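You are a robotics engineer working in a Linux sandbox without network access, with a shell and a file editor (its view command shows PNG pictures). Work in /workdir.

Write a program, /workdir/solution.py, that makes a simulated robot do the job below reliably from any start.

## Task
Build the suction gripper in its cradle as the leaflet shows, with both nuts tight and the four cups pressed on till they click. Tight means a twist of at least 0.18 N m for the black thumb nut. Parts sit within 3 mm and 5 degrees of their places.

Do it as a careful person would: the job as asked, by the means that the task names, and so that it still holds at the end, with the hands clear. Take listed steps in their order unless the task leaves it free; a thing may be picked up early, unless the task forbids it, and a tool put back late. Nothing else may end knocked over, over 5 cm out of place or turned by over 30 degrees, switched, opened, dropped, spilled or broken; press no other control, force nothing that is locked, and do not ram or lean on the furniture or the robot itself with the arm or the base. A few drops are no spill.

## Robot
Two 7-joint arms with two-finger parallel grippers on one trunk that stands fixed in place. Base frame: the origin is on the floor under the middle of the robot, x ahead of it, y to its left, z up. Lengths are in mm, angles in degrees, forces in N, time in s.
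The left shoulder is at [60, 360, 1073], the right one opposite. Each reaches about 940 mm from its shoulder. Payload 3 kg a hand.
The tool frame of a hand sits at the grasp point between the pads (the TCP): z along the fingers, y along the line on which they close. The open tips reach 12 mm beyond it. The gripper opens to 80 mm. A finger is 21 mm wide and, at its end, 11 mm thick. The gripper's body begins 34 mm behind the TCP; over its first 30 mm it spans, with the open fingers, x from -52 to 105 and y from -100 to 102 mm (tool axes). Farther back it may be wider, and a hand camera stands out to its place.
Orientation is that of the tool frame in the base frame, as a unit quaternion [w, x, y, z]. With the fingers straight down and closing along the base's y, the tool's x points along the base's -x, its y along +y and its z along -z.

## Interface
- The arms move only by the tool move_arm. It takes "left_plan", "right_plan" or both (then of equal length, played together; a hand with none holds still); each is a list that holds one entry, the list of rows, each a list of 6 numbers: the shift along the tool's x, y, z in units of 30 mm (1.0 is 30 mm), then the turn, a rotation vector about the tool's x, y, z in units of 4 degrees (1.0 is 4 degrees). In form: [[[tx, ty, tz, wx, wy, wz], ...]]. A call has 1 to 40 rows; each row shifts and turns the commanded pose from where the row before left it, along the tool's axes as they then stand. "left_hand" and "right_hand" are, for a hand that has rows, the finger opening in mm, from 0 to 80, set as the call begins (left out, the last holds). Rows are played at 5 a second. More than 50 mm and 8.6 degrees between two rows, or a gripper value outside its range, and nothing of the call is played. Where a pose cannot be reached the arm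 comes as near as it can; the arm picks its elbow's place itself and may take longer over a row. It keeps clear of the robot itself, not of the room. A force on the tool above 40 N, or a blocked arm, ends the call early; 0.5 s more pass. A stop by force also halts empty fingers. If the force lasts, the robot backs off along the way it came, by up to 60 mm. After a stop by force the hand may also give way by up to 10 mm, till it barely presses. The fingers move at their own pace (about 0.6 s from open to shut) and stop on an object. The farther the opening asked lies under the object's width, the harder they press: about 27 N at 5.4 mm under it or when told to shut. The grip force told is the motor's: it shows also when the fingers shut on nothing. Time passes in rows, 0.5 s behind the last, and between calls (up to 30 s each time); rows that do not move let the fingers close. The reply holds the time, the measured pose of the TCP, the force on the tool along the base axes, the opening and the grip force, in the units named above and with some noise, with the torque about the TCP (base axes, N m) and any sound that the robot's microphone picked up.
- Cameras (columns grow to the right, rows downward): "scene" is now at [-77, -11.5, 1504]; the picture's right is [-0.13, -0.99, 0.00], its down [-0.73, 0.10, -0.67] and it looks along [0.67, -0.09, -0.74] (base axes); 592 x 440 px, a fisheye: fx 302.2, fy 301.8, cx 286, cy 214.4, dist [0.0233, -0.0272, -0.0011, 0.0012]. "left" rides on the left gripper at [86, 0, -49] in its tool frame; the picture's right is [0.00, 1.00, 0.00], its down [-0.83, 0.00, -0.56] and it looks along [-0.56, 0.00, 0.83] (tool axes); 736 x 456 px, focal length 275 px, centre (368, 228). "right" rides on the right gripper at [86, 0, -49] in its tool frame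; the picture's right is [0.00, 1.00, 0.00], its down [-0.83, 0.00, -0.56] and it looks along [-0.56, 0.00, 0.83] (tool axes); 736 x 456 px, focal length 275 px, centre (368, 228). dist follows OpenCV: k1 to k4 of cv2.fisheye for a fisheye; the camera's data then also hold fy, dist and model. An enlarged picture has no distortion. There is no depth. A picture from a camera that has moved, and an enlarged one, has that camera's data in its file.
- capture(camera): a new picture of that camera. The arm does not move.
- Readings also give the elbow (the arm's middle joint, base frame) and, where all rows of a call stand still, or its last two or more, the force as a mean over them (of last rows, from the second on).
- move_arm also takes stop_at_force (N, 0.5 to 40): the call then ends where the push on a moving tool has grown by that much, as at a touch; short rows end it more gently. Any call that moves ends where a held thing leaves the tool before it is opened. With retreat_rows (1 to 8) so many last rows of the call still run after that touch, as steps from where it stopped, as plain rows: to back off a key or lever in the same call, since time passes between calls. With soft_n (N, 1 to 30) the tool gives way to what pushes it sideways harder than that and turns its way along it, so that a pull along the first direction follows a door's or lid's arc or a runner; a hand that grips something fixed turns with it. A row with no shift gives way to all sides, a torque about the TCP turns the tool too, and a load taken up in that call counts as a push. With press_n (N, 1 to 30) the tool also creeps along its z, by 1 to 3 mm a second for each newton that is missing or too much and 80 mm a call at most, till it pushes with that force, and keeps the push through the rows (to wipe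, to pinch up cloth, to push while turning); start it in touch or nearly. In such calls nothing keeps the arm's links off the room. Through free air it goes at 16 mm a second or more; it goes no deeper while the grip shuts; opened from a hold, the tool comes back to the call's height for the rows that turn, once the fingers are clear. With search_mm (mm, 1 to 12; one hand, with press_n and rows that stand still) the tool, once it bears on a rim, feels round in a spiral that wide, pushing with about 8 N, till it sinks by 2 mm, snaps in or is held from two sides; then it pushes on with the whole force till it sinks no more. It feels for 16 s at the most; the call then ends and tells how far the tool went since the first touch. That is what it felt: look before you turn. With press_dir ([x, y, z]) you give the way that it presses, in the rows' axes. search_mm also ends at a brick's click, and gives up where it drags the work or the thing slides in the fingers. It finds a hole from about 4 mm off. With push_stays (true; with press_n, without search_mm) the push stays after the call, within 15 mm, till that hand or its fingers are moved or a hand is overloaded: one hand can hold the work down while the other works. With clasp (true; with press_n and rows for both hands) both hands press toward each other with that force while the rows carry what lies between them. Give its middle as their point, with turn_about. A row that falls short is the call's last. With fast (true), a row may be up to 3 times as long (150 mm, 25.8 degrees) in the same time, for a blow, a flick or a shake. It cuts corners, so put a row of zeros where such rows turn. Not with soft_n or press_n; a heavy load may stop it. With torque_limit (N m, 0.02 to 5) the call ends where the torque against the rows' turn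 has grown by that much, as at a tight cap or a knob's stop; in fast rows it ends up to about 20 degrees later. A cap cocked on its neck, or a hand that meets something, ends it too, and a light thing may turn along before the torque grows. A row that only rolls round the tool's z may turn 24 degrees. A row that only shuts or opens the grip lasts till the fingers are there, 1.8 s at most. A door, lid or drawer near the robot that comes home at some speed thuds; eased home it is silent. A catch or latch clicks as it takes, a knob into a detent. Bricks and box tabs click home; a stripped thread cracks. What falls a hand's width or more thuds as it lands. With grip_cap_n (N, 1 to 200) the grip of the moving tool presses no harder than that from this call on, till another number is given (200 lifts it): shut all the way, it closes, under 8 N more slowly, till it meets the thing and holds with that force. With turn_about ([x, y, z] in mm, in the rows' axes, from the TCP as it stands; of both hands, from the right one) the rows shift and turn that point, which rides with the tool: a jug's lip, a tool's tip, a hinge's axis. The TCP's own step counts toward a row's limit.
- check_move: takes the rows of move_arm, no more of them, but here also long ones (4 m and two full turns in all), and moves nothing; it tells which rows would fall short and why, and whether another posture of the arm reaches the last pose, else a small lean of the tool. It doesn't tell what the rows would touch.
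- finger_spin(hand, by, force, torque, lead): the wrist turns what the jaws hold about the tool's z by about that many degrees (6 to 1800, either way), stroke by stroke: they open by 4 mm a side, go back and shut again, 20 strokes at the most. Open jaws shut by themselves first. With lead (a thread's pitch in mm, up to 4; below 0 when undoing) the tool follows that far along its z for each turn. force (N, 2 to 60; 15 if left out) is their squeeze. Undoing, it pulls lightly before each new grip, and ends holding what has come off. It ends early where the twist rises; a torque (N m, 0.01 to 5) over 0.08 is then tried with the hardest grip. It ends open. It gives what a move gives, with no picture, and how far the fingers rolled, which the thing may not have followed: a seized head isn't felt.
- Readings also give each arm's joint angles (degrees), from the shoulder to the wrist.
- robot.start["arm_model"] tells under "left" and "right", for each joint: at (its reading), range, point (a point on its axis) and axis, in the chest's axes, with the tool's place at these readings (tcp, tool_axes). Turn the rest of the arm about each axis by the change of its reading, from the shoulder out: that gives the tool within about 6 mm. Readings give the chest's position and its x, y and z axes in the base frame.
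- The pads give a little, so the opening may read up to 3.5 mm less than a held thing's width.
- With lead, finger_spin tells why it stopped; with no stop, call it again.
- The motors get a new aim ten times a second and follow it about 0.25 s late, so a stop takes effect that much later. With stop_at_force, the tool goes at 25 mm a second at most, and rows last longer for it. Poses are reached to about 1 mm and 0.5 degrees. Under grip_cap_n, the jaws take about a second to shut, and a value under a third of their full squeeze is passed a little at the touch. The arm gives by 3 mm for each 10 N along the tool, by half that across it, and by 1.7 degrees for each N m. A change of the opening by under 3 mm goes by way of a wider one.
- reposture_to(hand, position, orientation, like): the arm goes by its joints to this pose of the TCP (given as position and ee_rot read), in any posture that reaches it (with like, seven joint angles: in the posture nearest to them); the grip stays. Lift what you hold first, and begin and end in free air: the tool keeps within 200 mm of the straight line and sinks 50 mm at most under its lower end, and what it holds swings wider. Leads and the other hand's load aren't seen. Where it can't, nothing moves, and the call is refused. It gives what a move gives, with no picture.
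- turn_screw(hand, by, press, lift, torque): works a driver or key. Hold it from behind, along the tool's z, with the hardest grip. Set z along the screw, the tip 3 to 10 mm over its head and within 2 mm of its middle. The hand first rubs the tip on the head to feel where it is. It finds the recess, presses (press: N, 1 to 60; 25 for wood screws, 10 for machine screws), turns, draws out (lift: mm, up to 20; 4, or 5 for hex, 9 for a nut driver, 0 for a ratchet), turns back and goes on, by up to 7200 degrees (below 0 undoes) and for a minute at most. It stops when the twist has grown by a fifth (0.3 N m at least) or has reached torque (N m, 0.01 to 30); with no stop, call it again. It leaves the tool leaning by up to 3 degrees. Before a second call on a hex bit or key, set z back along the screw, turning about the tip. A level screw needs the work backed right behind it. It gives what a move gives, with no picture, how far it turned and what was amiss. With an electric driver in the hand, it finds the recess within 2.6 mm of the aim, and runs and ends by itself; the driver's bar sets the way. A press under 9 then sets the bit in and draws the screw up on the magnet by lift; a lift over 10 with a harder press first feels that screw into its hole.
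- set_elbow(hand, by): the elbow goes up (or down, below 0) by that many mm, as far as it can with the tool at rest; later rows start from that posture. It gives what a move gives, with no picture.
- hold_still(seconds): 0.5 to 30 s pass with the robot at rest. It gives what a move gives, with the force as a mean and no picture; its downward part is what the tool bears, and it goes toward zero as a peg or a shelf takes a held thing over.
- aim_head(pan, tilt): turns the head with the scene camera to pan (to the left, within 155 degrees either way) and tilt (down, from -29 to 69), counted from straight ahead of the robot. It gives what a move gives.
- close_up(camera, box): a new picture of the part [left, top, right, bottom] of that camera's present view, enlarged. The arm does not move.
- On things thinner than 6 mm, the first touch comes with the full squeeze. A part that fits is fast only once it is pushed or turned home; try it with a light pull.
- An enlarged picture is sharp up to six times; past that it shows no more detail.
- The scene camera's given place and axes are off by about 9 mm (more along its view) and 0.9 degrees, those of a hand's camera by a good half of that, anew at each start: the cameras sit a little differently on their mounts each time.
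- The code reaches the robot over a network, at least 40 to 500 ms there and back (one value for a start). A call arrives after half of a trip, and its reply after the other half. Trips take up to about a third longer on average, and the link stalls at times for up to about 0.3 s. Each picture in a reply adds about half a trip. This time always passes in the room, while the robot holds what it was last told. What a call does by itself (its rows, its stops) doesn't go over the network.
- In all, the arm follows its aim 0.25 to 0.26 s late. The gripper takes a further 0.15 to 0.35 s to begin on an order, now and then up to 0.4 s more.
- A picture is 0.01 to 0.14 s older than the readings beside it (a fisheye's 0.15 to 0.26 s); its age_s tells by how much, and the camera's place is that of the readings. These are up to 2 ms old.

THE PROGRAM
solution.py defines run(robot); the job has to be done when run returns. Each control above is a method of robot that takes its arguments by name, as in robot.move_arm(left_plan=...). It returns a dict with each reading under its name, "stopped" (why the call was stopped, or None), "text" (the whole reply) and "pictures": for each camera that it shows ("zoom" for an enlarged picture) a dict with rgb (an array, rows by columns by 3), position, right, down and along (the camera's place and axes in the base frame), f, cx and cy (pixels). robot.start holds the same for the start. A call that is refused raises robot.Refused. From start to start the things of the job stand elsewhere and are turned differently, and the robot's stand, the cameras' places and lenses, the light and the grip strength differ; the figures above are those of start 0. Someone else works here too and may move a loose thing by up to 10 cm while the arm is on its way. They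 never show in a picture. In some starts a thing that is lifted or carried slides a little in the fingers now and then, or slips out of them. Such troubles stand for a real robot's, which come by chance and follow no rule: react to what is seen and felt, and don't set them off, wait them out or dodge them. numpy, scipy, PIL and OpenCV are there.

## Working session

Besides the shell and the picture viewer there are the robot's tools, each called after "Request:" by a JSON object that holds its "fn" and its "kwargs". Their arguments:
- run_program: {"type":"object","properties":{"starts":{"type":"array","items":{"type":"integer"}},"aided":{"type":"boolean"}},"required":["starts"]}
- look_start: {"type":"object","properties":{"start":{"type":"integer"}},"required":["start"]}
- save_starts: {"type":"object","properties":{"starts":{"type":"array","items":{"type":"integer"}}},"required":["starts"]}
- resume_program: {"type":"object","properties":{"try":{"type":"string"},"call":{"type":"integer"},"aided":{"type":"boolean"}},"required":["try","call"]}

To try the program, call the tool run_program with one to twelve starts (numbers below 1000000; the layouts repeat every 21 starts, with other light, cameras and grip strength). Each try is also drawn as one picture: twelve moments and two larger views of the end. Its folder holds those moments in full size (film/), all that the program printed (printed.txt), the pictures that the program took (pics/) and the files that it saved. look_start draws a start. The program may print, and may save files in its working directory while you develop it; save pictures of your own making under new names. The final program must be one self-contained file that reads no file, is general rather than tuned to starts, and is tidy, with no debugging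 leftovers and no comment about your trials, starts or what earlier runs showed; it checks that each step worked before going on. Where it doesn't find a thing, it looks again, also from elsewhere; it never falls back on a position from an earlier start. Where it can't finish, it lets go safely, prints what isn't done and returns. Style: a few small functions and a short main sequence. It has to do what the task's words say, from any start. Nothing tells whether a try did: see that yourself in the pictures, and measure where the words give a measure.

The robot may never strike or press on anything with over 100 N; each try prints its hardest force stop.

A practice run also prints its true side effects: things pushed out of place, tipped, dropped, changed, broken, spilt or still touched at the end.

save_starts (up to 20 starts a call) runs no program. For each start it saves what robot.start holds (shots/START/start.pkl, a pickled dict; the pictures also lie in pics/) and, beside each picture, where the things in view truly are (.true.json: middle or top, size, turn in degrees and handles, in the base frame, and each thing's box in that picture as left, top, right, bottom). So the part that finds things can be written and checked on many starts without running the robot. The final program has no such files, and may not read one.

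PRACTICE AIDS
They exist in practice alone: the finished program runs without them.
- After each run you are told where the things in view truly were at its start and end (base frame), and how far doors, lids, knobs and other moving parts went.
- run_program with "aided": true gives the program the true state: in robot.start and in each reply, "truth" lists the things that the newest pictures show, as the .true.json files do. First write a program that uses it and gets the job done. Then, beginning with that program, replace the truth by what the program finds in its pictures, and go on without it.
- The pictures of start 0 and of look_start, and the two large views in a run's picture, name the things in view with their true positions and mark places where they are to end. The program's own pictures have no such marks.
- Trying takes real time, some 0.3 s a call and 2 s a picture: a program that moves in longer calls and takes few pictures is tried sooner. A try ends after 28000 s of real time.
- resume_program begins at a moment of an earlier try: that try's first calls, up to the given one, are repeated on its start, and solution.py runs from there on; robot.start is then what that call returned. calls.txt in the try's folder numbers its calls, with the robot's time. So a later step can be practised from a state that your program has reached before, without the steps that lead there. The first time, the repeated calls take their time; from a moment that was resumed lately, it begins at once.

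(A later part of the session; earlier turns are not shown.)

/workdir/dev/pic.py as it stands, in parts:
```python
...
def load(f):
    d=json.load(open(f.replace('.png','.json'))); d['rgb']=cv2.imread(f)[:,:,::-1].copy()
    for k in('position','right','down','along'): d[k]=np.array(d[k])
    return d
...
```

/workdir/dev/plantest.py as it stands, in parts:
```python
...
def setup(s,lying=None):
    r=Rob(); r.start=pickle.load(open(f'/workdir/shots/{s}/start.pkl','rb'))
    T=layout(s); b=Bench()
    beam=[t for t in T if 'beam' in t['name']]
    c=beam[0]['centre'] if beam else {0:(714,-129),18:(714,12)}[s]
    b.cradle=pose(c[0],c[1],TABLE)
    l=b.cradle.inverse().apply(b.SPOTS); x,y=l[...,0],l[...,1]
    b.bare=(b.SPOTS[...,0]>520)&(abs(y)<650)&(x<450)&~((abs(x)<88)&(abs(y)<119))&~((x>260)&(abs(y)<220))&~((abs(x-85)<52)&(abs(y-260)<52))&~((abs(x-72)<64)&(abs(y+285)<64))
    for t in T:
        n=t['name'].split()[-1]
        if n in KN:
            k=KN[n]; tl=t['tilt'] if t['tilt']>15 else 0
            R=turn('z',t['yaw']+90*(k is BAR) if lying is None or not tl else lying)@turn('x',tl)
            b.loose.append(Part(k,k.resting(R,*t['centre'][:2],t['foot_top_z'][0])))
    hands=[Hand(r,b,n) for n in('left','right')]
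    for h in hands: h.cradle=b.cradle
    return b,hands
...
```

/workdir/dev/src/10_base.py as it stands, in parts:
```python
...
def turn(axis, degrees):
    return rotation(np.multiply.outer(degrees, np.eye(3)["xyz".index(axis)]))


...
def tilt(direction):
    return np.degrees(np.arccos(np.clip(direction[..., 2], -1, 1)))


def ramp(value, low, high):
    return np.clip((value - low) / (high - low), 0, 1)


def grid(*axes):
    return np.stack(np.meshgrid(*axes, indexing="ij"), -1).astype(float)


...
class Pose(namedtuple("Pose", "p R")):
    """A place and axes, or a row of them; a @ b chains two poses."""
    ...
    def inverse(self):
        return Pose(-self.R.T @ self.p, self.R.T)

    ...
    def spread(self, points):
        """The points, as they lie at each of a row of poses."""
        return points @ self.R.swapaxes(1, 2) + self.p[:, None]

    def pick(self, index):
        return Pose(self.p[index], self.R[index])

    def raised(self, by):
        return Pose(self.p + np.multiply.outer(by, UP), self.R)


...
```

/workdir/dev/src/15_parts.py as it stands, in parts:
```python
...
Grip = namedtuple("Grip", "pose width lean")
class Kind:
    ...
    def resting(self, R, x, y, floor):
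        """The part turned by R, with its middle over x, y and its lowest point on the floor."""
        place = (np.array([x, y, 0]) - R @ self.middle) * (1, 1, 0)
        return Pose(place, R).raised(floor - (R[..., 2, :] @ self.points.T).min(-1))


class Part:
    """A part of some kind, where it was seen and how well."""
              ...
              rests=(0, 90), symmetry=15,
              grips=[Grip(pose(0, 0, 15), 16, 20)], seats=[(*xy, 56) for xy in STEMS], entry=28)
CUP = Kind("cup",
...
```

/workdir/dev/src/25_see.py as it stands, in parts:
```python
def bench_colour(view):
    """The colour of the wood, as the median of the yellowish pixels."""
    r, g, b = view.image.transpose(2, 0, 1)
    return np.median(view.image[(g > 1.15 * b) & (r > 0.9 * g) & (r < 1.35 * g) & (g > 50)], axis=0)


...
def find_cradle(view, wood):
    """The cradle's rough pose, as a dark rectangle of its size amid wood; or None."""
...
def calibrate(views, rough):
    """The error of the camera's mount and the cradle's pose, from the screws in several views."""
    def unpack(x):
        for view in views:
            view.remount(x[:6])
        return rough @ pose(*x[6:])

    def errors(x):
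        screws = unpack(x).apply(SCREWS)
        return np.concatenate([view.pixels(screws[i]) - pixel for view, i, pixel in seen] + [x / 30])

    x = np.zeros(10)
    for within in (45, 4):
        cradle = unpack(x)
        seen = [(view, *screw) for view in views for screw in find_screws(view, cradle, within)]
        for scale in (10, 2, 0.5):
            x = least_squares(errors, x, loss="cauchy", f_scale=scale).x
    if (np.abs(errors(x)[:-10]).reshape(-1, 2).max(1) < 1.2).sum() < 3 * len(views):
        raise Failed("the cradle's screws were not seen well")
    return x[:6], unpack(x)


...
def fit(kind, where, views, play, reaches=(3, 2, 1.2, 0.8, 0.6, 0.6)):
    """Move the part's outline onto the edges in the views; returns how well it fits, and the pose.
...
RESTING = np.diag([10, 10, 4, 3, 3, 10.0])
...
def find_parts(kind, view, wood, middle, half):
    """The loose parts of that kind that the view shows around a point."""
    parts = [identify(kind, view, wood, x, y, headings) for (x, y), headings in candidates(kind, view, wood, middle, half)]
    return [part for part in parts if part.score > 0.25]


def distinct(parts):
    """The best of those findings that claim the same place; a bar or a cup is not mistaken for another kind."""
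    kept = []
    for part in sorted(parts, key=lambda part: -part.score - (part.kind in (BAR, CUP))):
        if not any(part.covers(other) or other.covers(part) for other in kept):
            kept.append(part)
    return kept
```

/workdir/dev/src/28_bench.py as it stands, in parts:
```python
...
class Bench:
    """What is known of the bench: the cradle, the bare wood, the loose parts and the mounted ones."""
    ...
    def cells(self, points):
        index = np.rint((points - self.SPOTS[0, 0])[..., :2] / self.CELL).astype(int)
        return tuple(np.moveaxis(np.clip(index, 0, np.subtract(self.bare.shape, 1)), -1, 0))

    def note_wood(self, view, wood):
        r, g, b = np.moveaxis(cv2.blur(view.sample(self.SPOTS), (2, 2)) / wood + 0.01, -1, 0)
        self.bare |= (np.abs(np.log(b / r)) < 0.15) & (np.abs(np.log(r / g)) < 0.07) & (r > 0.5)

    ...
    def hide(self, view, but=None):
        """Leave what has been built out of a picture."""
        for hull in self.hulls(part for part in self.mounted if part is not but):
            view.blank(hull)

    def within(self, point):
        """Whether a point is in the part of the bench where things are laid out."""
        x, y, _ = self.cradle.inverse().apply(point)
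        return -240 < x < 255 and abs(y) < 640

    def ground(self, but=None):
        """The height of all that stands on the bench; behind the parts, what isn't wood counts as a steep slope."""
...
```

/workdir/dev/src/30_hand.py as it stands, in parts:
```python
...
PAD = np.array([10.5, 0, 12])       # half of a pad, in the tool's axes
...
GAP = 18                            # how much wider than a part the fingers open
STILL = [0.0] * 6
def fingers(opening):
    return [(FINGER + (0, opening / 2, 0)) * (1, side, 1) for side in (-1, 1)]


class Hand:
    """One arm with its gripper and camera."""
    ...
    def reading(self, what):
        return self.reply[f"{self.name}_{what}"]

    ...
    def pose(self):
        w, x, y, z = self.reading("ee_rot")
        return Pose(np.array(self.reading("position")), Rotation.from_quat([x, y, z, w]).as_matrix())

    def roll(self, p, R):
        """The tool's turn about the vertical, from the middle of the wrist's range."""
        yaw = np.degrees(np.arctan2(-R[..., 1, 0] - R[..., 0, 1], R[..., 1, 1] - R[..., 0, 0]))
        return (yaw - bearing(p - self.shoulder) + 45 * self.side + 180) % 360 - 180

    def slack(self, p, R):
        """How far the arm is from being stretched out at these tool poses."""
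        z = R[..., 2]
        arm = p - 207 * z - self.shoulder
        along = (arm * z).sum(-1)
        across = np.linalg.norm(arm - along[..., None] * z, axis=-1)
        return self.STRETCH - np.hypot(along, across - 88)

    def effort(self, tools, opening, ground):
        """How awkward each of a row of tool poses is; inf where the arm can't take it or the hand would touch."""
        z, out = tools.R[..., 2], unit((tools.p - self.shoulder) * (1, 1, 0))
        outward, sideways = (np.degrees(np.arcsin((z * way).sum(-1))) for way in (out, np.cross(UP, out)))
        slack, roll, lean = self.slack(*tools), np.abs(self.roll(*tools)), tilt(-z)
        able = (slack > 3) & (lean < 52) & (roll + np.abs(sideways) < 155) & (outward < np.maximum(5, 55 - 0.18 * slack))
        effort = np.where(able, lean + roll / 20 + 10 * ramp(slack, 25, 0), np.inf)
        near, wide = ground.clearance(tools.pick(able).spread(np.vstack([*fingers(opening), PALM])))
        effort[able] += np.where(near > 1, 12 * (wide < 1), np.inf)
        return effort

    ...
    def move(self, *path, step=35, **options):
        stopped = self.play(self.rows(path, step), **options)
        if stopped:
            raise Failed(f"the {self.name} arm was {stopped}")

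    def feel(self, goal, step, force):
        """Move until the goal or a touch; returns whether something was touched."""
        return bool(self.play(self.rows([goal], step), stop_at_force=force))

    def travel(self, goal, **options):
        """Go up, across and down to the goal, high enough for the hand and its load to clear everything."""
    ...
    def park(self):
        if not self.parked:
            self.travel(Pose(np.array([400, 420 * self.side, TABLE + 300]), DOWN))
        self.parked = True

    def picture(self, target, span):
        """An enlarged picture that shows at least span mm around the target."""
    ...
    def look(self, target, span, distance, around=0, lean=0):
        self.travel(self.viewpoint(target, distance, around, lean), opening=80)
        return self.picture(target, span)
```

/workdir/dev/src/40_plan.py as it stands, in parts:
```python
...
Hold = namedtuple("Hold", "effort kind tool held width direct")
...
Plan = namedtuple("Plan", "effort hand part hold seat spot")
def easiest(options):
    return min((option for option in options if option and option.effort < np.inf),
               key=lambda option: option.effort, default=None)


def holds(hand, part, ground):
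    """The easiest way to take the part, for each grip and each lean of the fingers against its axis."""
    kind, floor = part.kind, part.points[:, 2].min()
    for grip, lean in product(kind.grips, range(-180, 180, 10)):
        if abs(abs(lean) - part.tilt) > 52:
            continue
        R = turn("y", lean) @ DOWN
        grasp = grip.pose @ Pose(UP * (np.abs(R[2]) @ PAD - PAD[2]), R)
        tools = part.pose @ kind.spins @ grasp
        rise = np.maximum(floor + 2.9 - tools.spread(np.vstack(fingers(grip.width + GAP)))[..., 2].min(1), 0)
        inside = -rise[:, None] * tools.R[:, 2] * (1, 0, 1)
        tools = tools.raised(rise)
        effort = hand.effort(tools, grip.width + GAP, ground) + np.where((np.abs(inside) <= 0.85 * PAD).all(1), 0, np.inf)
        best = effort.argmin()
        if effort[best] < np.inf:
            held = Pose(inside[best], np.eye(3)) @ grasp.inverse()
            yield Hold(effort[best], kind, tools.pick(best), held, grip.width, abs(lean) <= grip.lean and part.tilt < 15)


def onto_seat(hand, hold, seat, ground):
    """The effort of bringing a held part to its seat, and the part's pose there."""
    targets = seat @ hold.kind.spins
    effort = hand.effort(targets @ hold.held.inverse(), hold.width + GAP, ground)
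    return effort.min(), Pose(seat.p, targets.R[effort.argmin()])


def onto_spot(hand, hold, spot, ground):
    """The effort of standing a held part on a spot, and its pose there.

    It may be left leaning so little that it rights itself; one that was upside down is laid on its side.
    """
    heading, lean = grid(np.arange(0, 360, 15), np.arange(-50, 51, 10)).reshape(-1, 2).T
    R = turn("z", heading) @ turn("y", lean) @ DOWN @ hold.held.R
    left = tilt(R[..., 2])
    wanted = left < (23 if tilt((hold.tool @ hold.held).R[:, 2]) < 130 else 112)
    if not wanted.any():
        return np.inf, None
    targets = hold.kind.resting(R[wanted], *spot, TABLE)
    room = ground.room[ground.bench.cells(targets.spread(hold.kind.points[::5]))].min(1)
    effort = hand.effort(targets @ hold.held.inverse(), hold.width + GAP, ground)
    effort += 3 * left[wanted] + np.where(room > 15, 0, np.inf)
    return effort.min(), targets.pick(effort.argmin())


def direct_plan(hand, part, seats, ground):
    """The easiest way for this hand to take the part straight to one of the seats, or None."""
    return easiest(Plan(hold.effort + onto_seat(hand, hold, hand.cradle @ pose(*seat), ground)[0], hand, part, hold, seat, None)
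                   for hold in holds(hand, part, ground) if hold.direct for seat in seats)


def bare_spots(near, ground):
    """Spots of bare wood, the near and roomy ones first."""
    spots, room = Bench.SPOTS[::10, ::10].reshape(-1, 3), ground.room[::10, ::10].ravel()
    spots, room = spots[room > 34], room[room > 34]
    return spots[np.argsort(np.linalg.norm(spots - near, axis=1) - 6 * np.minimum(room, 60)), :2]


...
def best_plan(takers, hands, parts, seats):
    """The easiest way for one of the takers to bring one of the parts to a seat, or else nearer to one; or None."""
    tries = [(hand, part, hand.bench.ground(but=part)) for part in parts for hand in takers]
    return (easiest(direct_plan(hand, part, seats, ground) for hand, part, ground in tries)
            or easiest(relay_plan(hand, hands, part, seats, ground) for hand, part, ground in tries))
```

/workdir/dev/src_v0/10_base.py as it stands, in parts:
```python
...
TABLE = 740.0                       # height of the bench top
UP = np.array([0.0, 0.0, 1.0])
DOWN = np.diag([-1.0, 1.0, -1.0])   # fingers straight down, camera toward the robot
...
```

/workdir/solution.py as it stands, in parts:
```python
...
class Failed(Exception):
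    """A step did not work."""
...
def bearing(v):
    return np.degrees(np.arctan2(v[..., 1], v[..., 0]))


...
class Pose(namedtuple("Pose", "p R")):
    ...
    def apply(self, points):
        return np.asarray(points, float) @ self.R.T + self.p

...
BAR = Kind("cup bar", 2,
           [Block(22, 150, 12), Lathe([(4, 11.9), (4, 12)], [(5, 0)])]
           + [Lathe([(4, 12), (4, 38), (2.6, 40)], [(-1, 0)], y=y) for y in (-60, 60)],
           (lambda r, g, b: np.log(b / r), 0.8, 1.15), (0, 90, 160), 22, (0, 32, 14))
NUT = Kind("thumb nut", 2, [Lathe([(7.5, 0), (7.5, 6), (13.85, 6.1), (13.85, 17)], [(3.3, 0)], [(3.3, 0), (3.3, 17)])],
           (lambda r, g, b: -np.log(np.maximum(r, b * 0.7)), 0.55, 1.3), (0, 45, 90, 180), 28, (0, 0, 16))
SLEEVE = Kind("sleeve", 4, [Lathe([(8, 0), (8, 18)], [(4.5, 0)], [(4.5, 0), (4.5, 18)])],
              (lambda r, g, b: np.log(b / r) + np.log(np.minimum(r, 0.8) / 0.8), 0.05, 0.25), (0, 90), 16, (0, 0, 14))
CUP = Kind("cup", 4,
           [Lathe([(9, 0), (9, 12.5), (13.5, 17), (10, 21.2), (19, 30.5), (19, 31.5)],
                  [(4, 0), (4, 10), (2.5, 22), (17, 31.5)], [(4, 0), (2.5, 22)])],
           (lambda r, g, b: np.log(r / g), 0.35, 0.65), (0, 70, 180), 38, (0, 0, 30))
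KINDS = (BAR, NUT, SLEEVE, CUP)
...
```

```bash
cd /workdir && python3 - <<'EOF'
p='dev/src/30_hand.py'; s=open(p).read()
s=s.replace("able = (slack > 3)","able = (slack > 0)")
s=s.replace("10 * ramp(slack, 25, 0), np.inf)","10 * ramp(slack, 25, 0) + 40 * ramp(slack, 6, 0), np.inf)")
open(p,'w').write(s)
p='dev/src/40_plan.py'; s=open(p).read()
i=s.index('def holds'); j=s.index('def onto_seat')
s=s[:i]+'''def holds(hand, part, ground):
    """The easiest way to take the part, for each grip and each lean of the fingers against its axis.

    Leaning fingers may also stop short and take it with their tips, which reaches farther.
    """
    kind, floor = part.kind, max(part.points[:, 2].min(), TABLE)
    for grip, lean, short in product(kind.grips, range(-180, 180, 10), (0, 8)):
        if abs(abs(lean) - part.tilt) > 52 or short and (part.tilt > 15 or abs(lean) < 30):
            continue
        R = turn("y", lean) @ DOWN
        grasp = grip.pose @ Pose(np.array([short * np.sign(lean), 0, np.abs(R[2]) @ PAD - PAD[2]]), R)
        tools = part.pose @ kind.spins @ grasp
        rise = np.maximum(floor + 2.9 - tools.spread(np.vstack(fingers(grip.width + GAP)))[..., 2].min(1), 0)
        inside = -rise[:, None] * tools.R[:, 2] * (1, 0, 1)
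        tools = tools.raised(rise)
        effort = hand.effort(tools, grip.width + GAP, ground) + np.where((np.abs(inside) < 0.85 * PAD + 1e-6).all(1), 0, np.inf)
        best = effort.argmin()
        if effort[best] < np.inf:
            yield Hold(effort[best] + 3 * short, kind, tools.pick(best), Pose(inside[best], np.eye(3)) @ grasp.inverse(),
                       grip.width, abs(lean) <= grip.lean and part.tilt < 15)


'''+s[j:]
open(p,'w').write(s)
p='dev/plantest.py'; s=open(p).read()
s=s.replace("t['foot_top_z'][0])","748 if t['foot_top_z'][0]>745 else 740)")
open(p,'w').write(s)
EOF
export OMP_NUM_THREADS=1; (python3 dev/plantest.py 0 1 2 3 4 5 6 7 8 9 > /tmp/p1 2>&1 & python3 dev/plantest.py 10 11 12 13 14 15 16 17 18 19 > /tmp/p2 2>&1; wait); cat /tmp/p1 /tmp/p2
```

```text
0 11s bR0 bL0 nL0 nR0 sR0 sL0 sR0 [sR30>30/0 @680,60] sR0 cR0 cR0 cR20 [cR20>50/0 @660,-340] cR0
1 12s bL0 bL0 nL0 [nR0>0/0 @600,-200] nL0 sL0 sL0 sL0 sL10 cR0 cR10 cR20 [cR20>20/0 @680,-100] cL0
2 10s bL0 bR0 nR0 nR0 sL0 sL0 sL0 sR0 cR0 cR0 cL0 cR10
3 11s bR0 [bL10>10/0 @840,380] bL0 nR0 nL0 sL0 sR0 sL0 [sR30>50/10 @580,180] sR0 cR0 cL0 cR0 [cR30>30/0 @800,-160] cR20
4 9s bL0 bR0 nR0 nL0 sL0 sL0 sL0 sL10 cR0 cR0 cR0 cR20
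5 11s bR0 bL0 nL0 nR0 sL0 sL0 sL10 [sL40>40/0 @640,160] sR0 cR0 cR0 cR20 [cR30>30/0 @840,-440] cR20
6 13s bL0 bL0 nL0 nR0 sL0 sL0 [sL30>30/0 @600,140] sL0 NOPLAN sleeve [array([ 98., 120.,   8.])] cR0 cR0 cR10 [cR0>0/0 @660,-140] cL0
7 62s bL0 bR0 nL0 nR0 sR0 sL0 sL20 [sL30>30/0 @680,80] sR0 cR0 cR0 [cR40>40/0 @820,-540] cR0 NOPLAN cup [array([ 146., -281.,   14.])]
8 11s bL0 bR0 nL0 [nR30>30/0 @820,-480] nR0 sL0 sL0 sL0 sR20 cR0 cR0 cR0 cR20
9 11s bL0 bL0 nR0 [nL10>10/0 @840,380] nL0 sL0 sL0 sL0 sL20 cR0 cR0 cR0 cR20
10 11s bL0 bR0 nL0 nR0 sL0 sL0 sL0 [sL30>30/0 @840,380] sL20 cR0 cR0 cR0 [cR30>30/0 @840,-400] cR20
11 10s bL0 bR0 nR0 [nR10>10/0 @820,-220] nR0 sL0 sL0 sR0 sL20 cR0 cR0 cR0 cR20
12 11s bL0 bR10 nR0 nL0 sL0 sR0 sL0 sR20 cL0 cR0 [cR30>30/0 @780,-80] cR0 [cR40>40/0 @840,-340] cR10
13 10s bR0 bL0 nL0 nR0 sL0 sL0 sR0 [sL40>40/0 @840,320] sL0 cR0 cR0 cR0 cR10
14 12s bR0 [bR0>0/0 @640,-160] bR10 nL0 nR0 sL0 sL0 sL0 [sL30>30/0 @680,200] sL20 cR0 cR0 cR10 cR20
15 9s bL0 bR10 nR0 nL0 sL0 sL0 sL0 sL20 cR0 cR0 cR0 [cR30>30/0 @800,-160] cR20
16 10s bL0 bL0 nL0 nL0 sL0 sL0 sL10 sL20 cR0 cL0 cL0 cR20
17 11s bL0 bL0 nL0 nL0 sL0 sR0 sL0 [sL40>40/0 @820,460] sL10 cR0 cL0 cR0 cR20
18 11s bL0 [bR0>0/0 @660,-180] bR0 nR0 nL0 sR0 sL0 sL0 sL20 cR0 cR0 cR20 [cR30>30/0 @840,-400] cR20
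19 10s bL0 bR0 nR0 nL0 sL0 sL0 sL0 sL10 cL0 cL10 cR20 [cR40>40/0 @780,-80] cR0
```

```bash
cd /workdir && python3 - <<'EOF'
p='dev/src/40_plan.py'; s=open(p).read()
i=s.index('def onto_spot'); j=s.index('def bare_spots')
s=s[:i]+'''def onto_spot(hand, hold, spot, ground):
    """The effort of setting a held part down on a spot, and its pose there.

    It is left upright, or leaning so little that it rights itself, or else on its side.
    """
    heading, lean = grid(np.arange(0, 360, 15), np.arange(-50, 51, 10)).reshape(-1, 2).T
    R = turn("z", heading) @ turn("y", lean) @ DOWN @ hold.held.R
    left = tilt(R[..., 2])
    wanted = (left < 23) | (np.abs(left - 90) < 23)
    if not wanted.any():
        return np.inf, None
    targets = hold.kind.resting(R[wanted], *spot, TABLE)
    room = ground.room[ground.bench.cells(targets.spread(hold.kind.points[::5]))].min(1)
    effort = hand.effort(targets @ hold.held.inverse(), hold.width + GAP, ground)
    effort += 3 * np.minimum(left[wanted], 90) + np.where(room > 15, 0, np.inf)
    return effort.min(), targets.pick(effort.argmin())


def direct_plan(hand, part, seats, ground):
    """The easiest way for this hand to take the part straight to one of the seats, or None."""
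    def plan(hold, seat):
        where = hand.cradle @ pose(*seat)
        effort = hold.effort + onto_seat(hand, hold, where, ground)[0] + np.linalg.norm(where.p - part.middle) / 25
        return Plan(effort, hand, part, hold, seat, None)

    return easiest(plan(hold, seat) for hold in holds(hand, part, ground) if hold.direct for seat in seats)


'''+s[j:]
open(p,'w').write(s)
p='dev/src/15_parts.py'; s=open(p).read()
s=s.replace('''grips=[Grip(pose(0, 0, 15), 16, 20)], seats''','''grips=[Grip(pose(0, 0, 15), 16, 20), Grip(Pose(9 * UP, turn("x", 90)), 18, -1)],
              seats''')
open(p,'w').write(s)
EOF
cat > /tmp/d.py <<'EOF'
__name__='x'
exec(open('/workdir/dev/plantest.py').read())
b,hands=setup(4); b.loose=[]
h=hands[0]
for k,tl in[eval(sys.argv[1]),eval(sys.argv[2]),eval(sys.argv[3])]:
  for pos in[(570,330),(700,450),(850,450),(900,450)]:
    row=[]
    for hd in range(0,360,45):
        part=Part(k,k.resting(turn('z',hd+7)@turn('x',tl),*pos,TABLE)); g=b.ground(but=part)
        best=(np.inf,)
        for hold in holds(h,part,g):
            e,t=onto_spot(h,hold,(620,300),g)
            if e+hold.effort<best[0]: best=(e+hold.effort,lean(hold.tool.R),lean((t@hold.held.inverse()).R),tilt(t.R[:,2]),hold.width)
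        row.append('%.0f>%.0f/%.0f'%best[1:4] if len(best)>1 else '--')
    print(k.name,tl,pos,' '.join(row),flush=True)
EOF
export OMP_NUM_THREADS=1; (python3 /tmp/d.py SLEEVE,90 CUP,70 CUP,180 > /tmp/p1 2>&1 & python3 /tmp/d.py BAR,90 NUT,45 NUT,180 > /tmp/p2 2>&1; wait); cat /tmp/p1 /tmp/p2
```

```text
sleeve 90 (570, 330) 50>30/10 50>30/10 50>30/10 30>50/10 30>50/10 0>20/70 0>20/70 0>20/70
sleeve 90 (700, 450) 50>30/10 40>30/20 30>50/10 30>50/10 30>50/10 20>50/20 10>10/70 20>50/20
sleeve 90 (850, 450) 5>0/90 10>30/70 10>30/70 10>30/70 5>0/90 30>50/10 30>50/10 30>50/10
sleeve 90 (900, 450) 20>0/90 30>0/90 30>50/70 30>0/90 20>0/90 30>50/10 30>50/10 50>30/10
cup 70 (570, 330) 50>20/0 50>20/0 50>20/0 20>50/0 20>50/0 17>50/10 0>50/20 24>50/0
cup 70 (700, 450) 50>20/0 30>40/0 30>40/0 20>50/0 20>50/0 20>50/0 10>50/10 20>50/0
cup 70 (850, 450) 32>40/0 14>0/70 10>10/70 14>50/20 24>50/0 20>50/0 20>50/0 20>50/0
cup 70 (900, 450) -- 25>20/70 30>30/70 25>20/70 -- 32>40/0 30>40/0 50>20/0
cup 180 (570, 330) -- -- -- -- -- -- -- --
cup 180 (700, 450) -- -- -- -- -- -- -- --
cup 180 (850, 450) -- -- -- -- -- -- -- --
cup 180 (900, 450) -- -- -- -- -- -- -- --
cup bar 90 (570, 330) 50>40/0 50>40/0 50>40/0 50>40/0 30>50/10 0>20/70 0>20/70 10>10/70
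cup bar 90 (700, 450) 50>40/0 50>40/0 30>50/10 50>40/0 30>50/10 30>50/10 10>10/70 30>50/10
cup bar 90 (850, 450) 50>40/0 0>20/70 10>30/70 0>20/70 30>50/10 30>50/10 30>50/10 50>40/0
cup bar 90 (900, 450) 10>10/70 10>30/70 30>50/70 10>30/70 20>50/20 30>50/10 30>50/10 50>40/0
thumb nut 45 (570, 330) 45>0/0 45>0/0 45>0/0 45>0/0 35>10/0 5>40/0 5>40/0 5>40/0
thumb nut 45 (700, 450) 45>0/0 35>10/0 25>20/0 35>10/0 35>10/0 25>20/0 5>40/0 25>20/0
thumb nut 45 (850, 450) 29>20/0 21>30/10 5>50/0 12>50/0 17>30/0 15>30/0 35>10/0 45>0/0
thumb nut 45 (900, 450) 30>30/0 28>40/20 25>50/20 28>50/10 30>30/0 35>10/0 35>10/0 45>0/0
thumb nut 180 (570, 330) -- -- -- -- -- -- -- --
thumb nut 180 (700, 450) -- -- -- -- -- -- -- --
thumb nut 180 (850, 450) -- -- -- -- -- -- -- --
thumb nut 180 (900, 450) -- -- -- -- -- -- -- --
```

```bash
cd /workdir && python3 - <<'EOF'
p='dev/src/30_hand.py'; s=open(p).read()
s=s.replace("(lean < 52)","(lean < 46)")
open(p,'w').write(s)
p='dev/src/40_plan.py'; s=open(p).read()
s=s.replace("part.tilt) > 52","part.tilt) > 46").replace("np.arange(-50, 51, 10)","np.arange(-40, 41, 10)")
open(p,'w').write(s)
EOF
cat > dev/src/50_look.py <<'EOF'


# ---------------------------------------------------------------- looking

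def get_bearings(hand):
    """Find the cradle and calibrate the hand's camera on it."""
    for x, y, offset in ((720, 60, 0), (760, -60, 25), (650, 200, -25)):
        view = hand.look(np.array([x, y * hand.side, TABLE]), 600, 380)
        hand.wood = bench_colour(view)
        rough = find_cradle(view, hand.wood)
        if rough:
            views = [hand.look(rough.p + 35 * UP, 230, distance, around + offset, lean)
                     for distance, around, lean in ((250, -60, 0), (280, 20, -15), (250, 110, 10), (260, 180, 25))]
            hand.mount, hand.cradle = calibrate(views, rough)
        if hand.cradle:
            hand.bench.cradle = hand.cradle
            return
    raise Failed("the cradle was not found")


def scan(hand, target, around=0):
    """Look at a stretch of the bench and note the bare wood and the loose parts there."""
    bench = hand.bench
    view = hand.look(target * (1, 1, 0) + TABLE * UP, 290, 280, around)
    bench.note_wood(view, hand.wood)
    bench.hide(view)
    kinds = [kind for kind in KINDS if sum(part.kind is kind for part in bench.mounted) < len(kind.seats)]
    found = [part for kind in kinds for part in find_parts(kind, view, hand.wood, target, 110)]
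    bench.loose = distinct(bench.loose + [part for part in found if bench.within(part.middle)])


def survey(hand, around=0):
    """Scan the hand's half of the bench."""
    for row, x in enumerate((-120, 20, 160)):
        for y in (90, 280, 470)[::(-1) ** row]:
            scan(hand, hand.cradle.apply((x, y * hand.side, 0)), around)


def close_view(hand, kind, middle, around, but=None):
    view = hand.look(middle, 2 * kind.radius + 40, 200, around)
    hand.bench.hide(view, but)
    return view


def locate(hand, part):
    """Measure a loose part from two sides; it is struck from the list if it isn't there."""
    kind, views, found = part.kind, [], []
    hand.bench.loose.remove(part)
    for around in (0, 150, 75):
        views.append(close_view(hand, kind, part.middle, around))
        found += find_parts(kind, views[-1], hand.wood, part.middle, 10)
        if len(views) > 1 and found:
            break
    score, where = max((fit(kind, guess.pose, views, RESTING) for guess in found), key=lambda f: f[0], default=(0, None))
    log("locate", kind.name, score, [(round(g.score, 2), round(g.tilt)) for g in found], where and where.apply(kind.middle), where and tilt(where.R[:, 2]))
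    if score < 0.4:
        raise Failed(f"the {kind.name} is not where it was thought to be")
    if tilt(where.R[:, 2]) < 4 or kind is SLEEVE and tilt(where.R[:, 2]) > 176:
        where = pose(*(where.apply(kind.middle) - kind.middle), bearing(where.R[:, 0]))
    hand.bench.loose.append(Part(kind, where, score))
    return hand.bench.loose[-1]


def check_unmoved(hand, part):
    """From above the part, make sure that it still stands where it was measured."""
    view = hand.picture(part.middle, 2 * part.kind.radius + 20)
    score, where = fit(part.kind, part.pose, [view], np.eye(6))
    log("unmoved", score, where.apply(part.kind.middle) - part.middle)
    if score < 0.3 or np.linalg.norm(where.apply(part.kind.middle) - part.middle) > 3:
        hand.bench.loose.remove(part)
        raise Failed(f"the {part.kind.name} has been moved")


def measure_load(hand):
    """See how the part lies between the pads, where it may have slid or swung."""
    kind, tool = hand.load.kind, hand.pose
    view = hand.picture((tool @ hand.load.held).apply(kind.middle), 2 * kind.radius + 25)
    play = block_diag(tool.R * (0.7, 0.5, 1.5), tool.R * (1, 2, 0.5))
    fits = []
    for drop, swung in product((0, 4, 8), (0, -6, 6)):
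        guess = (tool @ Pose(np.zeros(3), turn("y", swung)) @ hand.load.held).raised(-drop)
        score, where = fit(kind, guess, [view], play)
        fits.append((score - 0.03 * bool(drop or swung), where))
    score, where = max(fits, key=lambda f: f[0])
    held = tool.inverse() @ where
    log("load", score, fits[0][0], held.p - hand.load.held.p, Rotation.from_matrix(held.R @ hand.load.held.R.T).as_rotvec(degrees=True))
    if score < 0.3:
        raise Failed(f"the {kind.name} lies badly in the fingers")
    hand.load = hand.load._replace(held=held)


def on_pin(hand, kind, where, but=None):
    """The part that sits at or above a seat, or None."""
    views = [close_view(hand, kind, where.apply(kind.middle), around, but) for around in (150, 0)]
    fits = [fit(kind, where.raised(height), views, np.diag([2, 2, 2, 1, 1, 2.0])) for height in range(0, kind.entry, 4)]
    score, where = max(fits, key=lambda f: f[0])
    log("on_pin", kind.name, score, [round(f[0], 2) for f in fits], hand.cradle.inverse().apply(where.p), tilt(where.R[:, 2]), bearing(where.R[:, 0]))
    return Part(kind, where, score) if score > 0.4 else None


def measure_seat(hand, kind, seat):
    """A seat's pose; for a stem it is taken from the bar, which has some play between the ribs."""
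    where = hand.cradle @ pose(*seat)
    if seat[:2] in STUDS:
        return where
    bar = min((part for part in hand.bench.mounted if part.kind is BAR), key=lambda part: np.linalg.norm(part.middle - where.p))
    seen = on_pin(hand, BAR, hand.cradle @ pose(0, seat[1], BAR.seats[0][2]), but=bar)
    if not seen:
        raise Failed("a bar is not seen in its place")
    return pose(*seen.pose.apply((seat[0], 0, 30))[:2], where.p[2])
EOF
cat > dev/src/60_steps.py <<'EOF'


# ---------------------------------------------------------------- handling

def grasp(hand, part, hold):
    """Come down around the part and shut the fingers on it."""
    hand.travel(hold.tool.raised(50), opening=hold.width + GAP)
    check_unmoved(hand, part)
    hand.move(hold.tool.raised(38), step=8)
    if hand.feel(hold.tool, 5, 5) and hand.pose.p[2] > hold.tool.p[2] + 3:
        hand.bench.bumps += [hand.pose.apply(finger[finger[:, 2] > 11]) for finger in fingers(hold.width + GAP)]
        raise Failed(f"the fingers met something beside the {part.kind.name}")
    short = hold.tool.inverse().apply(hand.pose.p) * (1, 0, 1)
    log("grasp", hold.tool.inverse().apply(hand.pose.p), hand.reply["stopped"])
    hand.load = hold._replace(held=Pose(hold.held.p - short, hold.held.R))
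    hand.bench.loose = [other for other in hand.bench.loose if other is not part]
    hand.play([STILL] * 2, opening=0)
    log("shut", hand.reading("opening"), hand.reading("finger_force"), hand.reading("contact_force"))


def let_go(hand):
    """Open the fingers a little and rise clear."""
    opening, hand.load = hand.reading("opening") + GAP if hand.load else hand.reading("opening"), None
    hand.play([STILL] * 2, opening=min(opening, 80))
    hand.move(hand.pose.raised(45), step=10)


def set_down(hand, spots):
    """Stand the held part on the first of these spots that will do."""
    kind, ground = hand.load.kind, hand.bench.ground()
    for spot in spots:
        effort, target = onto_spot(hand, hand.load, spot, ground)
        if effort < np.inf:
            hand.travel((target @ hand.load.held.inverse()).raised(20))
            hand.feel((target @ hand.load.held.inverse()).raised(-3), 2, 3)
            log("set down", spot, (hand.pose @ hand.load.held).p - target.p, tilt(target.R[:, 2]), hand.reply["stopped"])
            let_go(hand)
            upright = tilt(target.R[:, 2]) < 45
            hand.bench.loose.append(Part(kind, pose(*target.p[:2], TABLE, bearing(target.R[:, 0])) if upright else target))
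            return
    raise Failed(f"no place to put the {kind.name} down")


def press(hand, force, **options):
    """Push straight down, whichever way the tool leans."""
    hand.play([STILL] * 8, press_n=force, press_dir=(-hand.pose.R[2]).tolist(), **options)
    log("press", options, hand.reply["text"].split("\n")[-3:], hand.pose.p)


def thread_on(hand, seat):
    """Lower the held part over its pin, feeling for the hole where it bears on the tip."""
    kind = hand.load.kind
    for _ in range(3):
        effort, target = onto_seat(hand, hand.load, seat, hand.bench.ground())
        if effort == np.inf:
            break
        hand.travel((target @ hand.load.held.inverse()).raised(kind.entry + 14))
        measure_load(hand)
        tool = target @ hand.load.held.inverse()
        if kind is NUT and (tilt(-tool.R[:, 2]) > 3 or np.linalg.norm(hand.load.held.p[:2]) > 1.5):
            break
        for height in (8, 3):
            hand.move(tool.raised(kind.entry + height), step=3)
            log("  hover", hand.pose.p - tool.raised(kind.entry + height).p)
        hand.feel(tool.raised(-2), 1.5, 4)
        log("  felt", hand.pose.p - tool.p, hand.reading("contact_force"), hand.reply["stopped"] and "stopped")
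        gap = kind.entry - 1.2 if kind is NUT else 2
        if hand.pose.p[2] > tool.p[2] + gap:
            press(hand, 10, search_mm=4)
        if hand.pose.p[2] < tool.p[2] + gap:
            return
    raise Failed(f"the {kind.name} did not go onto its pin")


def tighten(hand):
    """Run the nut in the fingers down its stud; returns whether it came tight."""
    hand.load = None
    for torque in (0.28, 0.28, 0.24, 0.22):
        stopped = hand.call(hand.robot.finger_spin, hand=hand.name, by=1200, force=15, torque=torque, lead=1.0)
        log("spin", hand.reply["fingers rolled"], stopped, hand.pose.p)
        if stopped and "torque asked for" in stopped:
            return True
    return False


def fasten(hand):
    """Make the held part fast on its pin and let go; returns whether that was felt or heard."""
    kind, fast = hand.load.kind, True
    if kind is NUT:
        fast = tighten(hand)
    elif kind is CUP:
        for force in (12, 25):
            if force == 12 or not hand.clicked:
                press(hand, force)
        fast = hand.clicked
    let_go(hand)
    return fast


def recover(hand):
    """After a mishap: put down what is still held, get clear and see what lies around."""
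    place = hand.pose.p
    if hand.load:
        set_down(hand, bare_spots(place, hand.bench.ground()))
    else:
        hand.travel(hand.pose.raised(60))
        scan(hand, place)


# ---------------------------------------------------------------- the job

def use(hand, hands):
    """Get the other arm out of the way."""
    for other in hands:
        if other is not hand:
            other.park()
    return hand


def choose(hands, kind, seats):
    """The next thing to do for this kind of part; the bench is searched again if none is known."""
    bench = hands[0].bench
    for around in (None, 50, 150):
        if around:
            bench.loose = []
            for hand in hands:
                survey(use(hand, hands), around)
        for least in (0.36, 0):
            plan = best_plan(hands, hands, [part for part in bench.loose if part.kind is kind and part.score > least], seats)
            if plan:
                return plan
    raise Failed(f"no {kind.name} was found within reach")


def move_aside(plan):
    grasp(plan.hand, plan.part, plan.hold)
    set_down(plan.hand, [plan.spot])


def mount(plan):
    """Bring the planned part to its seat and make it fast; returns the part as it is seen there, or None."""
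    hand, kind, fast = plan.hand, plan.part.kind, False
    seat = measure_seat(hand, kind, plan.seat)
    hand.clicked = False
    try:
        grasp(hand, plan.part, plan.hold)
        thread_on(hand, seat)
        fast = fasten(hand)
    except Failed as trouble:
        print(f"Trying again: {trouble}.")
        recover(hand)
    part = on_pin(hand, kind, seat)
    return part if part and fast and part.pose.p[2] < seat.p[2] + 2.5 else None


def mount_all(hands, kind):
    """One step of the leaflet: all the parts of a kind."""
    seats = list(kind.seats)
    for _ in range(5 * len(seats) + 4):
        rough = choose(hands, kind, seats)
        hand = use(rough.hand, hands)
        try:
            plan = best_plan([hand], hands, [locate(hand, rough.part)], seats)
            log("PLAN", kind.name, hand.name, plan and (plan.seat, plan.spot, round(plan.effort), round(tilt(-plan.hold.tool.R[:, 2])), round(hand.roll(*plan.hold.tool)), round(hand.slack(*plan.hold.tool))))
            if plan and not plan.seat:
                move_aside(plan)
            elif plan and (part := mount(plan)):
                hand.bench.mounted.append(part)
                seats.remove(plan.seat)
        except Failed as trouble:
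            print(f"Trying again: {trouble}.")
            recover(hand)
        if not seats:
            return
    raise Failed(f"a {kind.name} could not be mounted")


def run(robot):
    bench = Bench()
    hands = [Hand(robot, bench, name) for name in ("left", "right")]
    try:
        for hand in hands:
            get_bearings(use(hand, hands))
            survey(hand)
        log("SURVEY", [(part.kind.name[-3:], part.middle[:2].round().tolist(), round(part.score, 2), round(part.tilt)) for part in bench.loose])
        for kind in KINDS:
            mount_all(hands, kind)
        print("The suction gripper is built.")
    except Failed as trouble:
        print(f"Not finished: {trouble}.")
    for hand in hands:
        hand.park()
EOF
cat > dev/src/05_log.py <<'EOF'
EOF
rm dev/src/05_log.py
python3 - <<'EOF'
p='/workdir/dev/src/25_see.py'; s=open(p).read()
s=s.replace('''    if (np.abs(errors(x)[:-10]).reshape(-1, 2).max(1) < 1.2).sum() < 3 * len(views):
        raise Failed("the cradle's screws were not seen well")
    return x[:6], unpack(x)''','''    if (np.abs(errors(x)[:-10]).reshape(-1, 2).max(1) < 1.2).sum() < 3 * len(views):
        return np.zeros(6), None
    return x[:6], unpack(x)''').replace("""from the screws in several views.\"\"\"""","""from the screws in several views; None if too few show.\"\"\"""")
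open(p,'w').write(s)
EOF
cat > dev/debug.py <<'EOF'


np.set_printoptions(precision=2, suppress=True, linewidth=250)
_state = dict(clock=0, pics=0, calls=0, truth={})
_run, _print = run, print


def print(*a):
    def f(x):
        if isinstance(x, (float, np.floating)): return "%.2f" % x
        if isinstance(x, tuple): return "(" + ",".join(map(f, x)) + ")"
        if isinstance(x, list): return "[" + " ".join(map(f, x)) + "]"
        return str(x)
    _lines.append("%4.0f c%d p%d " % (_state["clock"], _state["calls"], _state["pics"]) + " ".join(map(f, a)))
    open("log.txt", "a").write(_lines[-1] + "\n")


_lines = []
log = print


class Spy:
    def __init__(self, robot):
        self._r, self.start, self.Refused = robot, robot.start, robot.Refused
        self._views = []

    def __getattr__(self, name):
        def call(**k):
            r = getattr(self._r, name)(**k)
            _state["calls"] += 1
            _state["clock"] = r.get("clock", _state["clock"])
            if name == "close_up": _state["pics"] += 1
            for l in r["text"].split("\n"):
                if l.startswith("heard") or "short" in l or "reach" in l: print("   !", l[:200])
            if r["stopped"] and "as much as was asked" not in r["stopped"] and name == "move_arm": print("   !", r["stopped"][:200])
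            return r
        return call


_picture = Hand.picture
_meta = []


def _pic(self, target, span):
    import json
    v = _picture(self, target, span)
    held = self.load and [self.load.kind.name, self.load.held.p.tolist(), self.load.held.R.tolist()]
    open("views.jsonl", "a").write(json.dumps(dict(n=_state["pics"], hand=self.name, tcp=self.pose.p.tolist(), R=self.pose.R.tolist(), given=[v.given.p.tolist(), v.given.R.tolist()],
         mount=self.mount.tolist(), target=np.asarray(target).tolist(), opening=self.reading("opening"), held=held,
         wood=None if self.wood is None else self.wood.tolist(), cradle=self.cradle and [self.cradle.p.tolist(), self.cradle.R.tolist()])) + "\n")
    return v


Hand.picture = _pic


def run(robot):
    import traceback
    try:
        _run(Spy(robot))
    except Exception:
        print(traceback.format_exc())
        _print(traceback.format_exc()[-600:])
    _print("\n".join(l[:140] for l in _lines if any(k in l for k in ("Trying", "finished", "built")))[-700:])
EOF
cat > dev/build.sh <<'EOF'
#!/bin/sh
# debug build: dev/build.sh [extra files]; final build: dev/build.sh final
cd /workdir
if [ "$1" = final ]; then cat dev/src/*.py | grep -v '^ *log(' > solution.py; else cat dev/src/*.py dev/debug.py "$@" > solution.py; fi
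python3 -m py_compile solution.py && wc -l solution.py
EOF
chmod +x dev/build.sh; dev/build.sh; python3 --version; python3 -m pyflakes solution.py 2>&1 | head
```

```text
1150 solution.py
Python 3.13.15
python3.13: No module named pyflakes
```

Request:
{"fn": "run_program", "kwargs": {"starts": [2], "aided": true}}

```text
start 2: the program ran to its end; ended at 1033 s after 242 calls; force stops 0; side effects: none; picture: runs/011_start2/film.png
truly, at the start (base frame, mm): cup bar middle [643.0, 253.0, 760.0], turned -147.0 degrees; white sleeve middle [599.0, 43.0, 749.0], turned 121.0 degrees; white sleeve middle [785.0, 205.0, 757.0], turned -133.0 degrees; cup bar middle [649.0, -239.0, 760.0], turned -83.0 degrees; white sleeve middle [600.0, 194.0, 749.0], turned -91.0 degrees; white sleeve middle [828.0, 194.0, 757.0], turned 147.0 degrees; black thumb nut middle [620.0, 87.0, 748.0], turned -55.0 degrees; orange suction cup middle [561.0, -366.0, 756.0], turned 87.0 degrees; orange suction cup middle [561.0, -111.0, 756.0], turned -90.0 degrees; black thumb nut middle [718.0, -465.0, 748.0], turned 86.0 degrees; orange suction cup middle [842.0, -229.0, 756.0], turned -161.0 degrees; orange suction cup middle [675.0, -405.0, 756.0], turned 78.0 degrees; gripper beam middle [714.0, -59.0, 775.0], turned -90.0 degrees
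truly, at the end (base frame, mm): cup bar middle [713.0, 19.0, 804.0], turned -89.0 degrees; white sleeve middle [599.0, 43.0, 749.0], turned 121.0 degrees; white sleeve middle [785.0, 205.0, 757.0], turned -133.0 degrees; cup bar middle [713.0, -137.0, 804.0], turned 90.0 degrees; white sleeve middle [600.0, 194.0, 749.0], turned -91.0 degrees; white sleeve middle [828.0, 194.0, 757.0], turned 147.0 degrees; black thumb nut middle [714.0, 19.0, 804.0], turned -97.0 degrees; orange suction cup middle [561.0, -366.0, 756.0], turned 87.0 degrees; orange suction cup middle [561.0, -111.0, 756.0], turned -90.0 degrees; black thumb nut middle [713.0, -137.0, 804.0], turned 90.0 degrees; orange suction cup middle [842.0, -229.0, 756.0], turned -161.0 degrees; orange suction cup middle [675.0, -405.0, 756.0], turned 78.0 degrees
 248 c89 p37 Trying again: the cup bar has left the fingers.
1026 c241 p94 Not finished: no thumb nut was found within reach.
```

```bash
cd /workdir; ls runs/011_start2; cut -c1-260 runs/011_start2/log.txt | head -120
```

```text
calls.txt
film
film.png
log.txt
pics
printed.txt
solution.py
views.jsonl
 168 c58 p28 SURVEY [(cup,[674.00 -405.00],0.85,1) (cup,[560.00 -366.00],0.85,1) (cup,[842.00 -228.00],0.84,1) (cup,[561.00 -111.00],0.82,0) (bar,[649.00 -238.00],0.37,0) (bar,[642.00 253.00],0.32,0) (eve,[597.00 44.00],0.64,1) (eve,[830.00 193.00],0.63,1) (ev
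 178 c62 p30 locate cup bar 0.81 [(0.65,0) (0.32,0)] [ 648.98 -238.98  759.98] 0.06
 178 c62 p30 PLAN cup bar right ((0,-78,44),None,27,0,131,221)
 182 c64 p31 unmoved 0.76 [0.46 0.1  0.44]
 186 c66 p31 grasp [0.15 0.04 0.48] None
 188 c67 p31 shut 21.50 22.80 [-0.20 0.30 0.50]
 196 c69 p32 load 0.64 0.64 [ 0.23 -0.15 -0.37] [ 0.   -0.1  -0.19]
 198 c70 p32   hover [-0.29  0.31  0.15]
 200 c71 p32   hover [ 0.61  0.21 -0.15]
 204 c72 p32   felt [0.31 0.31 0.65] [0.70 -0.40 1.30] stopped
 219 c78 p34 on_pin cup bar 0.44 [0.44 0.36 0.27 0.21 0.19] [  0.7  -77.84  43.82] 0.16 -0.01
 234 c83 p36 locate cup bar 0.72 [(0.58,2) (0.57,2)] [642.87 253.28 758.89] 0.13
 234 c83 p36 PLAN cup bar left ((0,78,44),None,25,0,0,177)
 240 c85 p37 unmoved 0.69 [-0.14 -0.38  0.28]
 244 c87 p37 grasp [0.28 0.89 0.6 ] None
 246 c88 p37 shut 21.20 22.70 [-0.30 -0.40 -0.40]
 248 c89 p37    ! stopped in row 8 (left hand): the held thing left the tool; the commanded pose is now the measured one
 248 c89 p37 Trying again: the cup bar has left the fingers.
 270 c96 p40 on_pin cup bar 0.07 [0.06 0.06 0.05 0.07 0.07] [ 0.43 77.92 56.14] 0.06 -0.31
 280 c100 p42 locate cup bar 0.73 [(0.59,2) (0.57,2)] [643.35 253.26 759.03] 0.11
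 280 c100 p42 PLAN cup bar left ((0,78,44),None,25,0,1,176)
 286 c102 p43 unmoved 0.68 [-0.03 -0.63  0.2 ]
 291 c104 p43 grasp [ 0.2   0.61 -0.4 ] None
 292 c105 p43 shut 21.50 23.00 [-0.70 0.90 0.40]
 296 c107 p44 load 0.54 0.54 [-0.24 -0.25 -0.81] [ 0.07  0.19 -0.25]
 299 c108 p44   hover [0.02 0.27 0.63]
 300 c109 p44   hover [ 0.52 -0.33 -0.37]
 305 c110 p44   felt [0.72 0.07 0.03] [0.10 0.60 0.80] stopped
 320 c116 p46 on_pin cup bar 0.46 [0.46 0.44 0.21 0.23 0.16] [ 0.05 78.37 43.83] 0.15 0.17
 337 c121 p48 locate thumb nut 0.64 [(0.69,1) (0.67,1)] [620.16  87.67 748.59] 0.50
 337 c121 p48 PLAN thumb nut right ((0,78,56),None,5,0,6,77)
 342 c123 p49 unmoved 0.78 [-0.52 -0.29 -0.39]
 346 c125 p49 grasp [-0.93 -0.04 -0.01] None
 348 c126 p49 shut 26.70 22.60 [0.60 -0.10 -0.90]
 351 c128 p50 load 0.70 0.70 [-0.04  0.02  0.17] [ 0.03 -0.18  0.  ]
 354 c129 p50   hover [ 0.28  0.53 -0.63]
 355 c130 p50   hover [ 0.48 -0.27 -0.43]
 357 c131 p50   felt [-0.02  0.13  6.07] [0.40 0.30 -0.10] stopped
 374 c132 p50    ! stopped in row 8 (right hand): it sank and bears again, or is held from two sides; the commanded pose is now the measured one
 374 c132 p50 press {'search_mm': 4} [chest axes: [[1.0, 0.0, 0.0], [0.0, 1.0, 0.0], [0.0, 0.0, 1.0]] head pan, tilt: [6.1, 42.3] stopped in row 8 (right hand): it sank and bears again, or is held from two sides; the commanded pose is now the measured one] [71
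 440 c133 p50 spin 1050.00 None [714.5  20.5 817.4]
 504 c134 p50 spin 900.00 None [713.7  20.3 816.1]
 547 c135 p50 spin 235.00 the twist at the wrist rose to the torque asked for [714.3  19.5 816. ]
 560 c141 p52 on_pin thumb nut 0.11 [0.11 0.06] [-0.22 77.68 55.99] 0.02 -0.02
 570 c145 p54 locate thumb nut 0.63 [(0.68,1) (0.66,1)] [ 716.74 -464.56  748.67] 1.13
 570 c145 p54 PLAN thumb nut right ((0,-78,56),None,14,0,-6,128)
 576 c147 p55 unmoved 0.73 [ 0.3  -0.45 -0.  ]
 580 c149 p55 grasp [-0.48  0.71 -0.03] None
 582 c150 p55 shut 26.80 22.50 [0.20 -0.60 1.10]
 586 c152 p56 load 0.67 0.67 [-0.04 -0.01  0.25] [-0.05 -0.1  -0.  ]
 588 c153 p56   hover [-0.1   0.32 -0.33]
 590 c154 p56   hover [ 0.9   0.32 -0.53]
 591 c155 p56   felt [0.   0.02 6.47] [0.10 -0.20 0.30] stopped
 609 c156 p56 press {'search_mm': 4} [chest position: [-0.1, -0.1, 1073.1] chest axes: [[1.0, 0.0, 0.0003], [0.0, 1.0, 0.0], [-0.0003, 0.0, 1.0]] head pan, tilt: [6.1, 42.3]] [ 714.  -141.2  815.8]
 673 c157 p56 spin 1060.00 None [ 713.9 -138.2  814.6]
 737 c158 p56 spin 900.00 None [ 713.6 -137.7  812.3]
 772 c159 p56 spin 209.00 the twist at the wrist rose to the torque asked for [ 713.4 -138.   812.2]
 784 c165 p58 on_pin thumb nut 0.07 [0.07 0.03] [ -0.04 -78.36  55.57] 0.01 -0.02
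1026 c241 p94 Not finished: no thumb nut was found within reach.
```

```bash
cd /workdir && wc -l dev/src/*.py; ls -l --time-style=full-iso runs/011_start2/pics/*zoom.png | awk '{print substr($7,1,8), $9}' | sed 's/runs.*pics.//' | awk 'NR%4==1' | tr '\n' ' '; echo; ls -l --time-style=full-iso runs/007_start1/pics/*zoom.png | awk '{print substr($7,1,8), $9}' | sed 's/runs.*pics.//' | awk 'NR%4==1' | tr '\n' ' '; nproc; head -1 runs/011_start2/log.txt | cut -c250-600
```

```text
  104 dev/src/10_base.py
  135 dev/src/15_parts.py
   34 dev/src/20_view.py
  205 dev/src/25_see.py
   61 dev/src/28_bench.py
  147 dev/src/30_hand.py
   98 dev/src/40_plan.py
  110 dev/src/50_look.py
  192 dev/src/60_steps.py
 1086 total
00:00:00 003_zoom.png 00:00:00 013_zoom.png 00:00:00 025_zoom.png 00:00:00 036_zoom.png 00:00:00 048_zoom.png 00:00:00 059_zoom.png 00:00:00 070_zoom.png 00:00:00 080_zoom.png 00:00:00 100_zoom.png 00:00:00 111_zoom.png 00:00:00 125_zoom.png 00:00:00 144_zoom.png 00:00:00 154_zoom.png 00:00:00 179_zoom.png 00:00:00 204_zoom.png 00:00:00 213_zoom.png 00:00:00 222_zoom.png 00:00:00 231_zoom.png 00:00:00 240_zoom.png 00:00:00 249_zoom.png 00:00:00 258_zoom.png 00:00:00 266_zoom.png 00:00:00 276_zoom.png 00:00:00 284_zoom.png 
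00:00:00 005_zoom.png 00:00:00 015_zoom.png 00:00:00 027_zoom.png 00:00:00 050_zoom.png 00:00:00 073_zoom.png 00:00:00 102_zoom.png 00:00:00 113_zoom.png 00:00:00 144_zoom.png 2
0.63,1) (eve,[598.00 195.00],0.60,1) (eve,[785.00 204.00],0.59,1) (nut,[715.00 -464.00],0.51,1) (eve,[750.00 242.00],0.46,89) (nut,[617.00 89.00],0.38,90) (nut,[496.00 523.00],0.35,90) (eve,[504.00 -78.00],0.35,90) (nut,[778.00 -161.00],0.34,46) (nut,[778.00 45.00],0.33,46) (eve,[782.00 242.00],0.30,90) (nut,[484.00 -527.00],0.28,90) (nut,[486.00 -2
```

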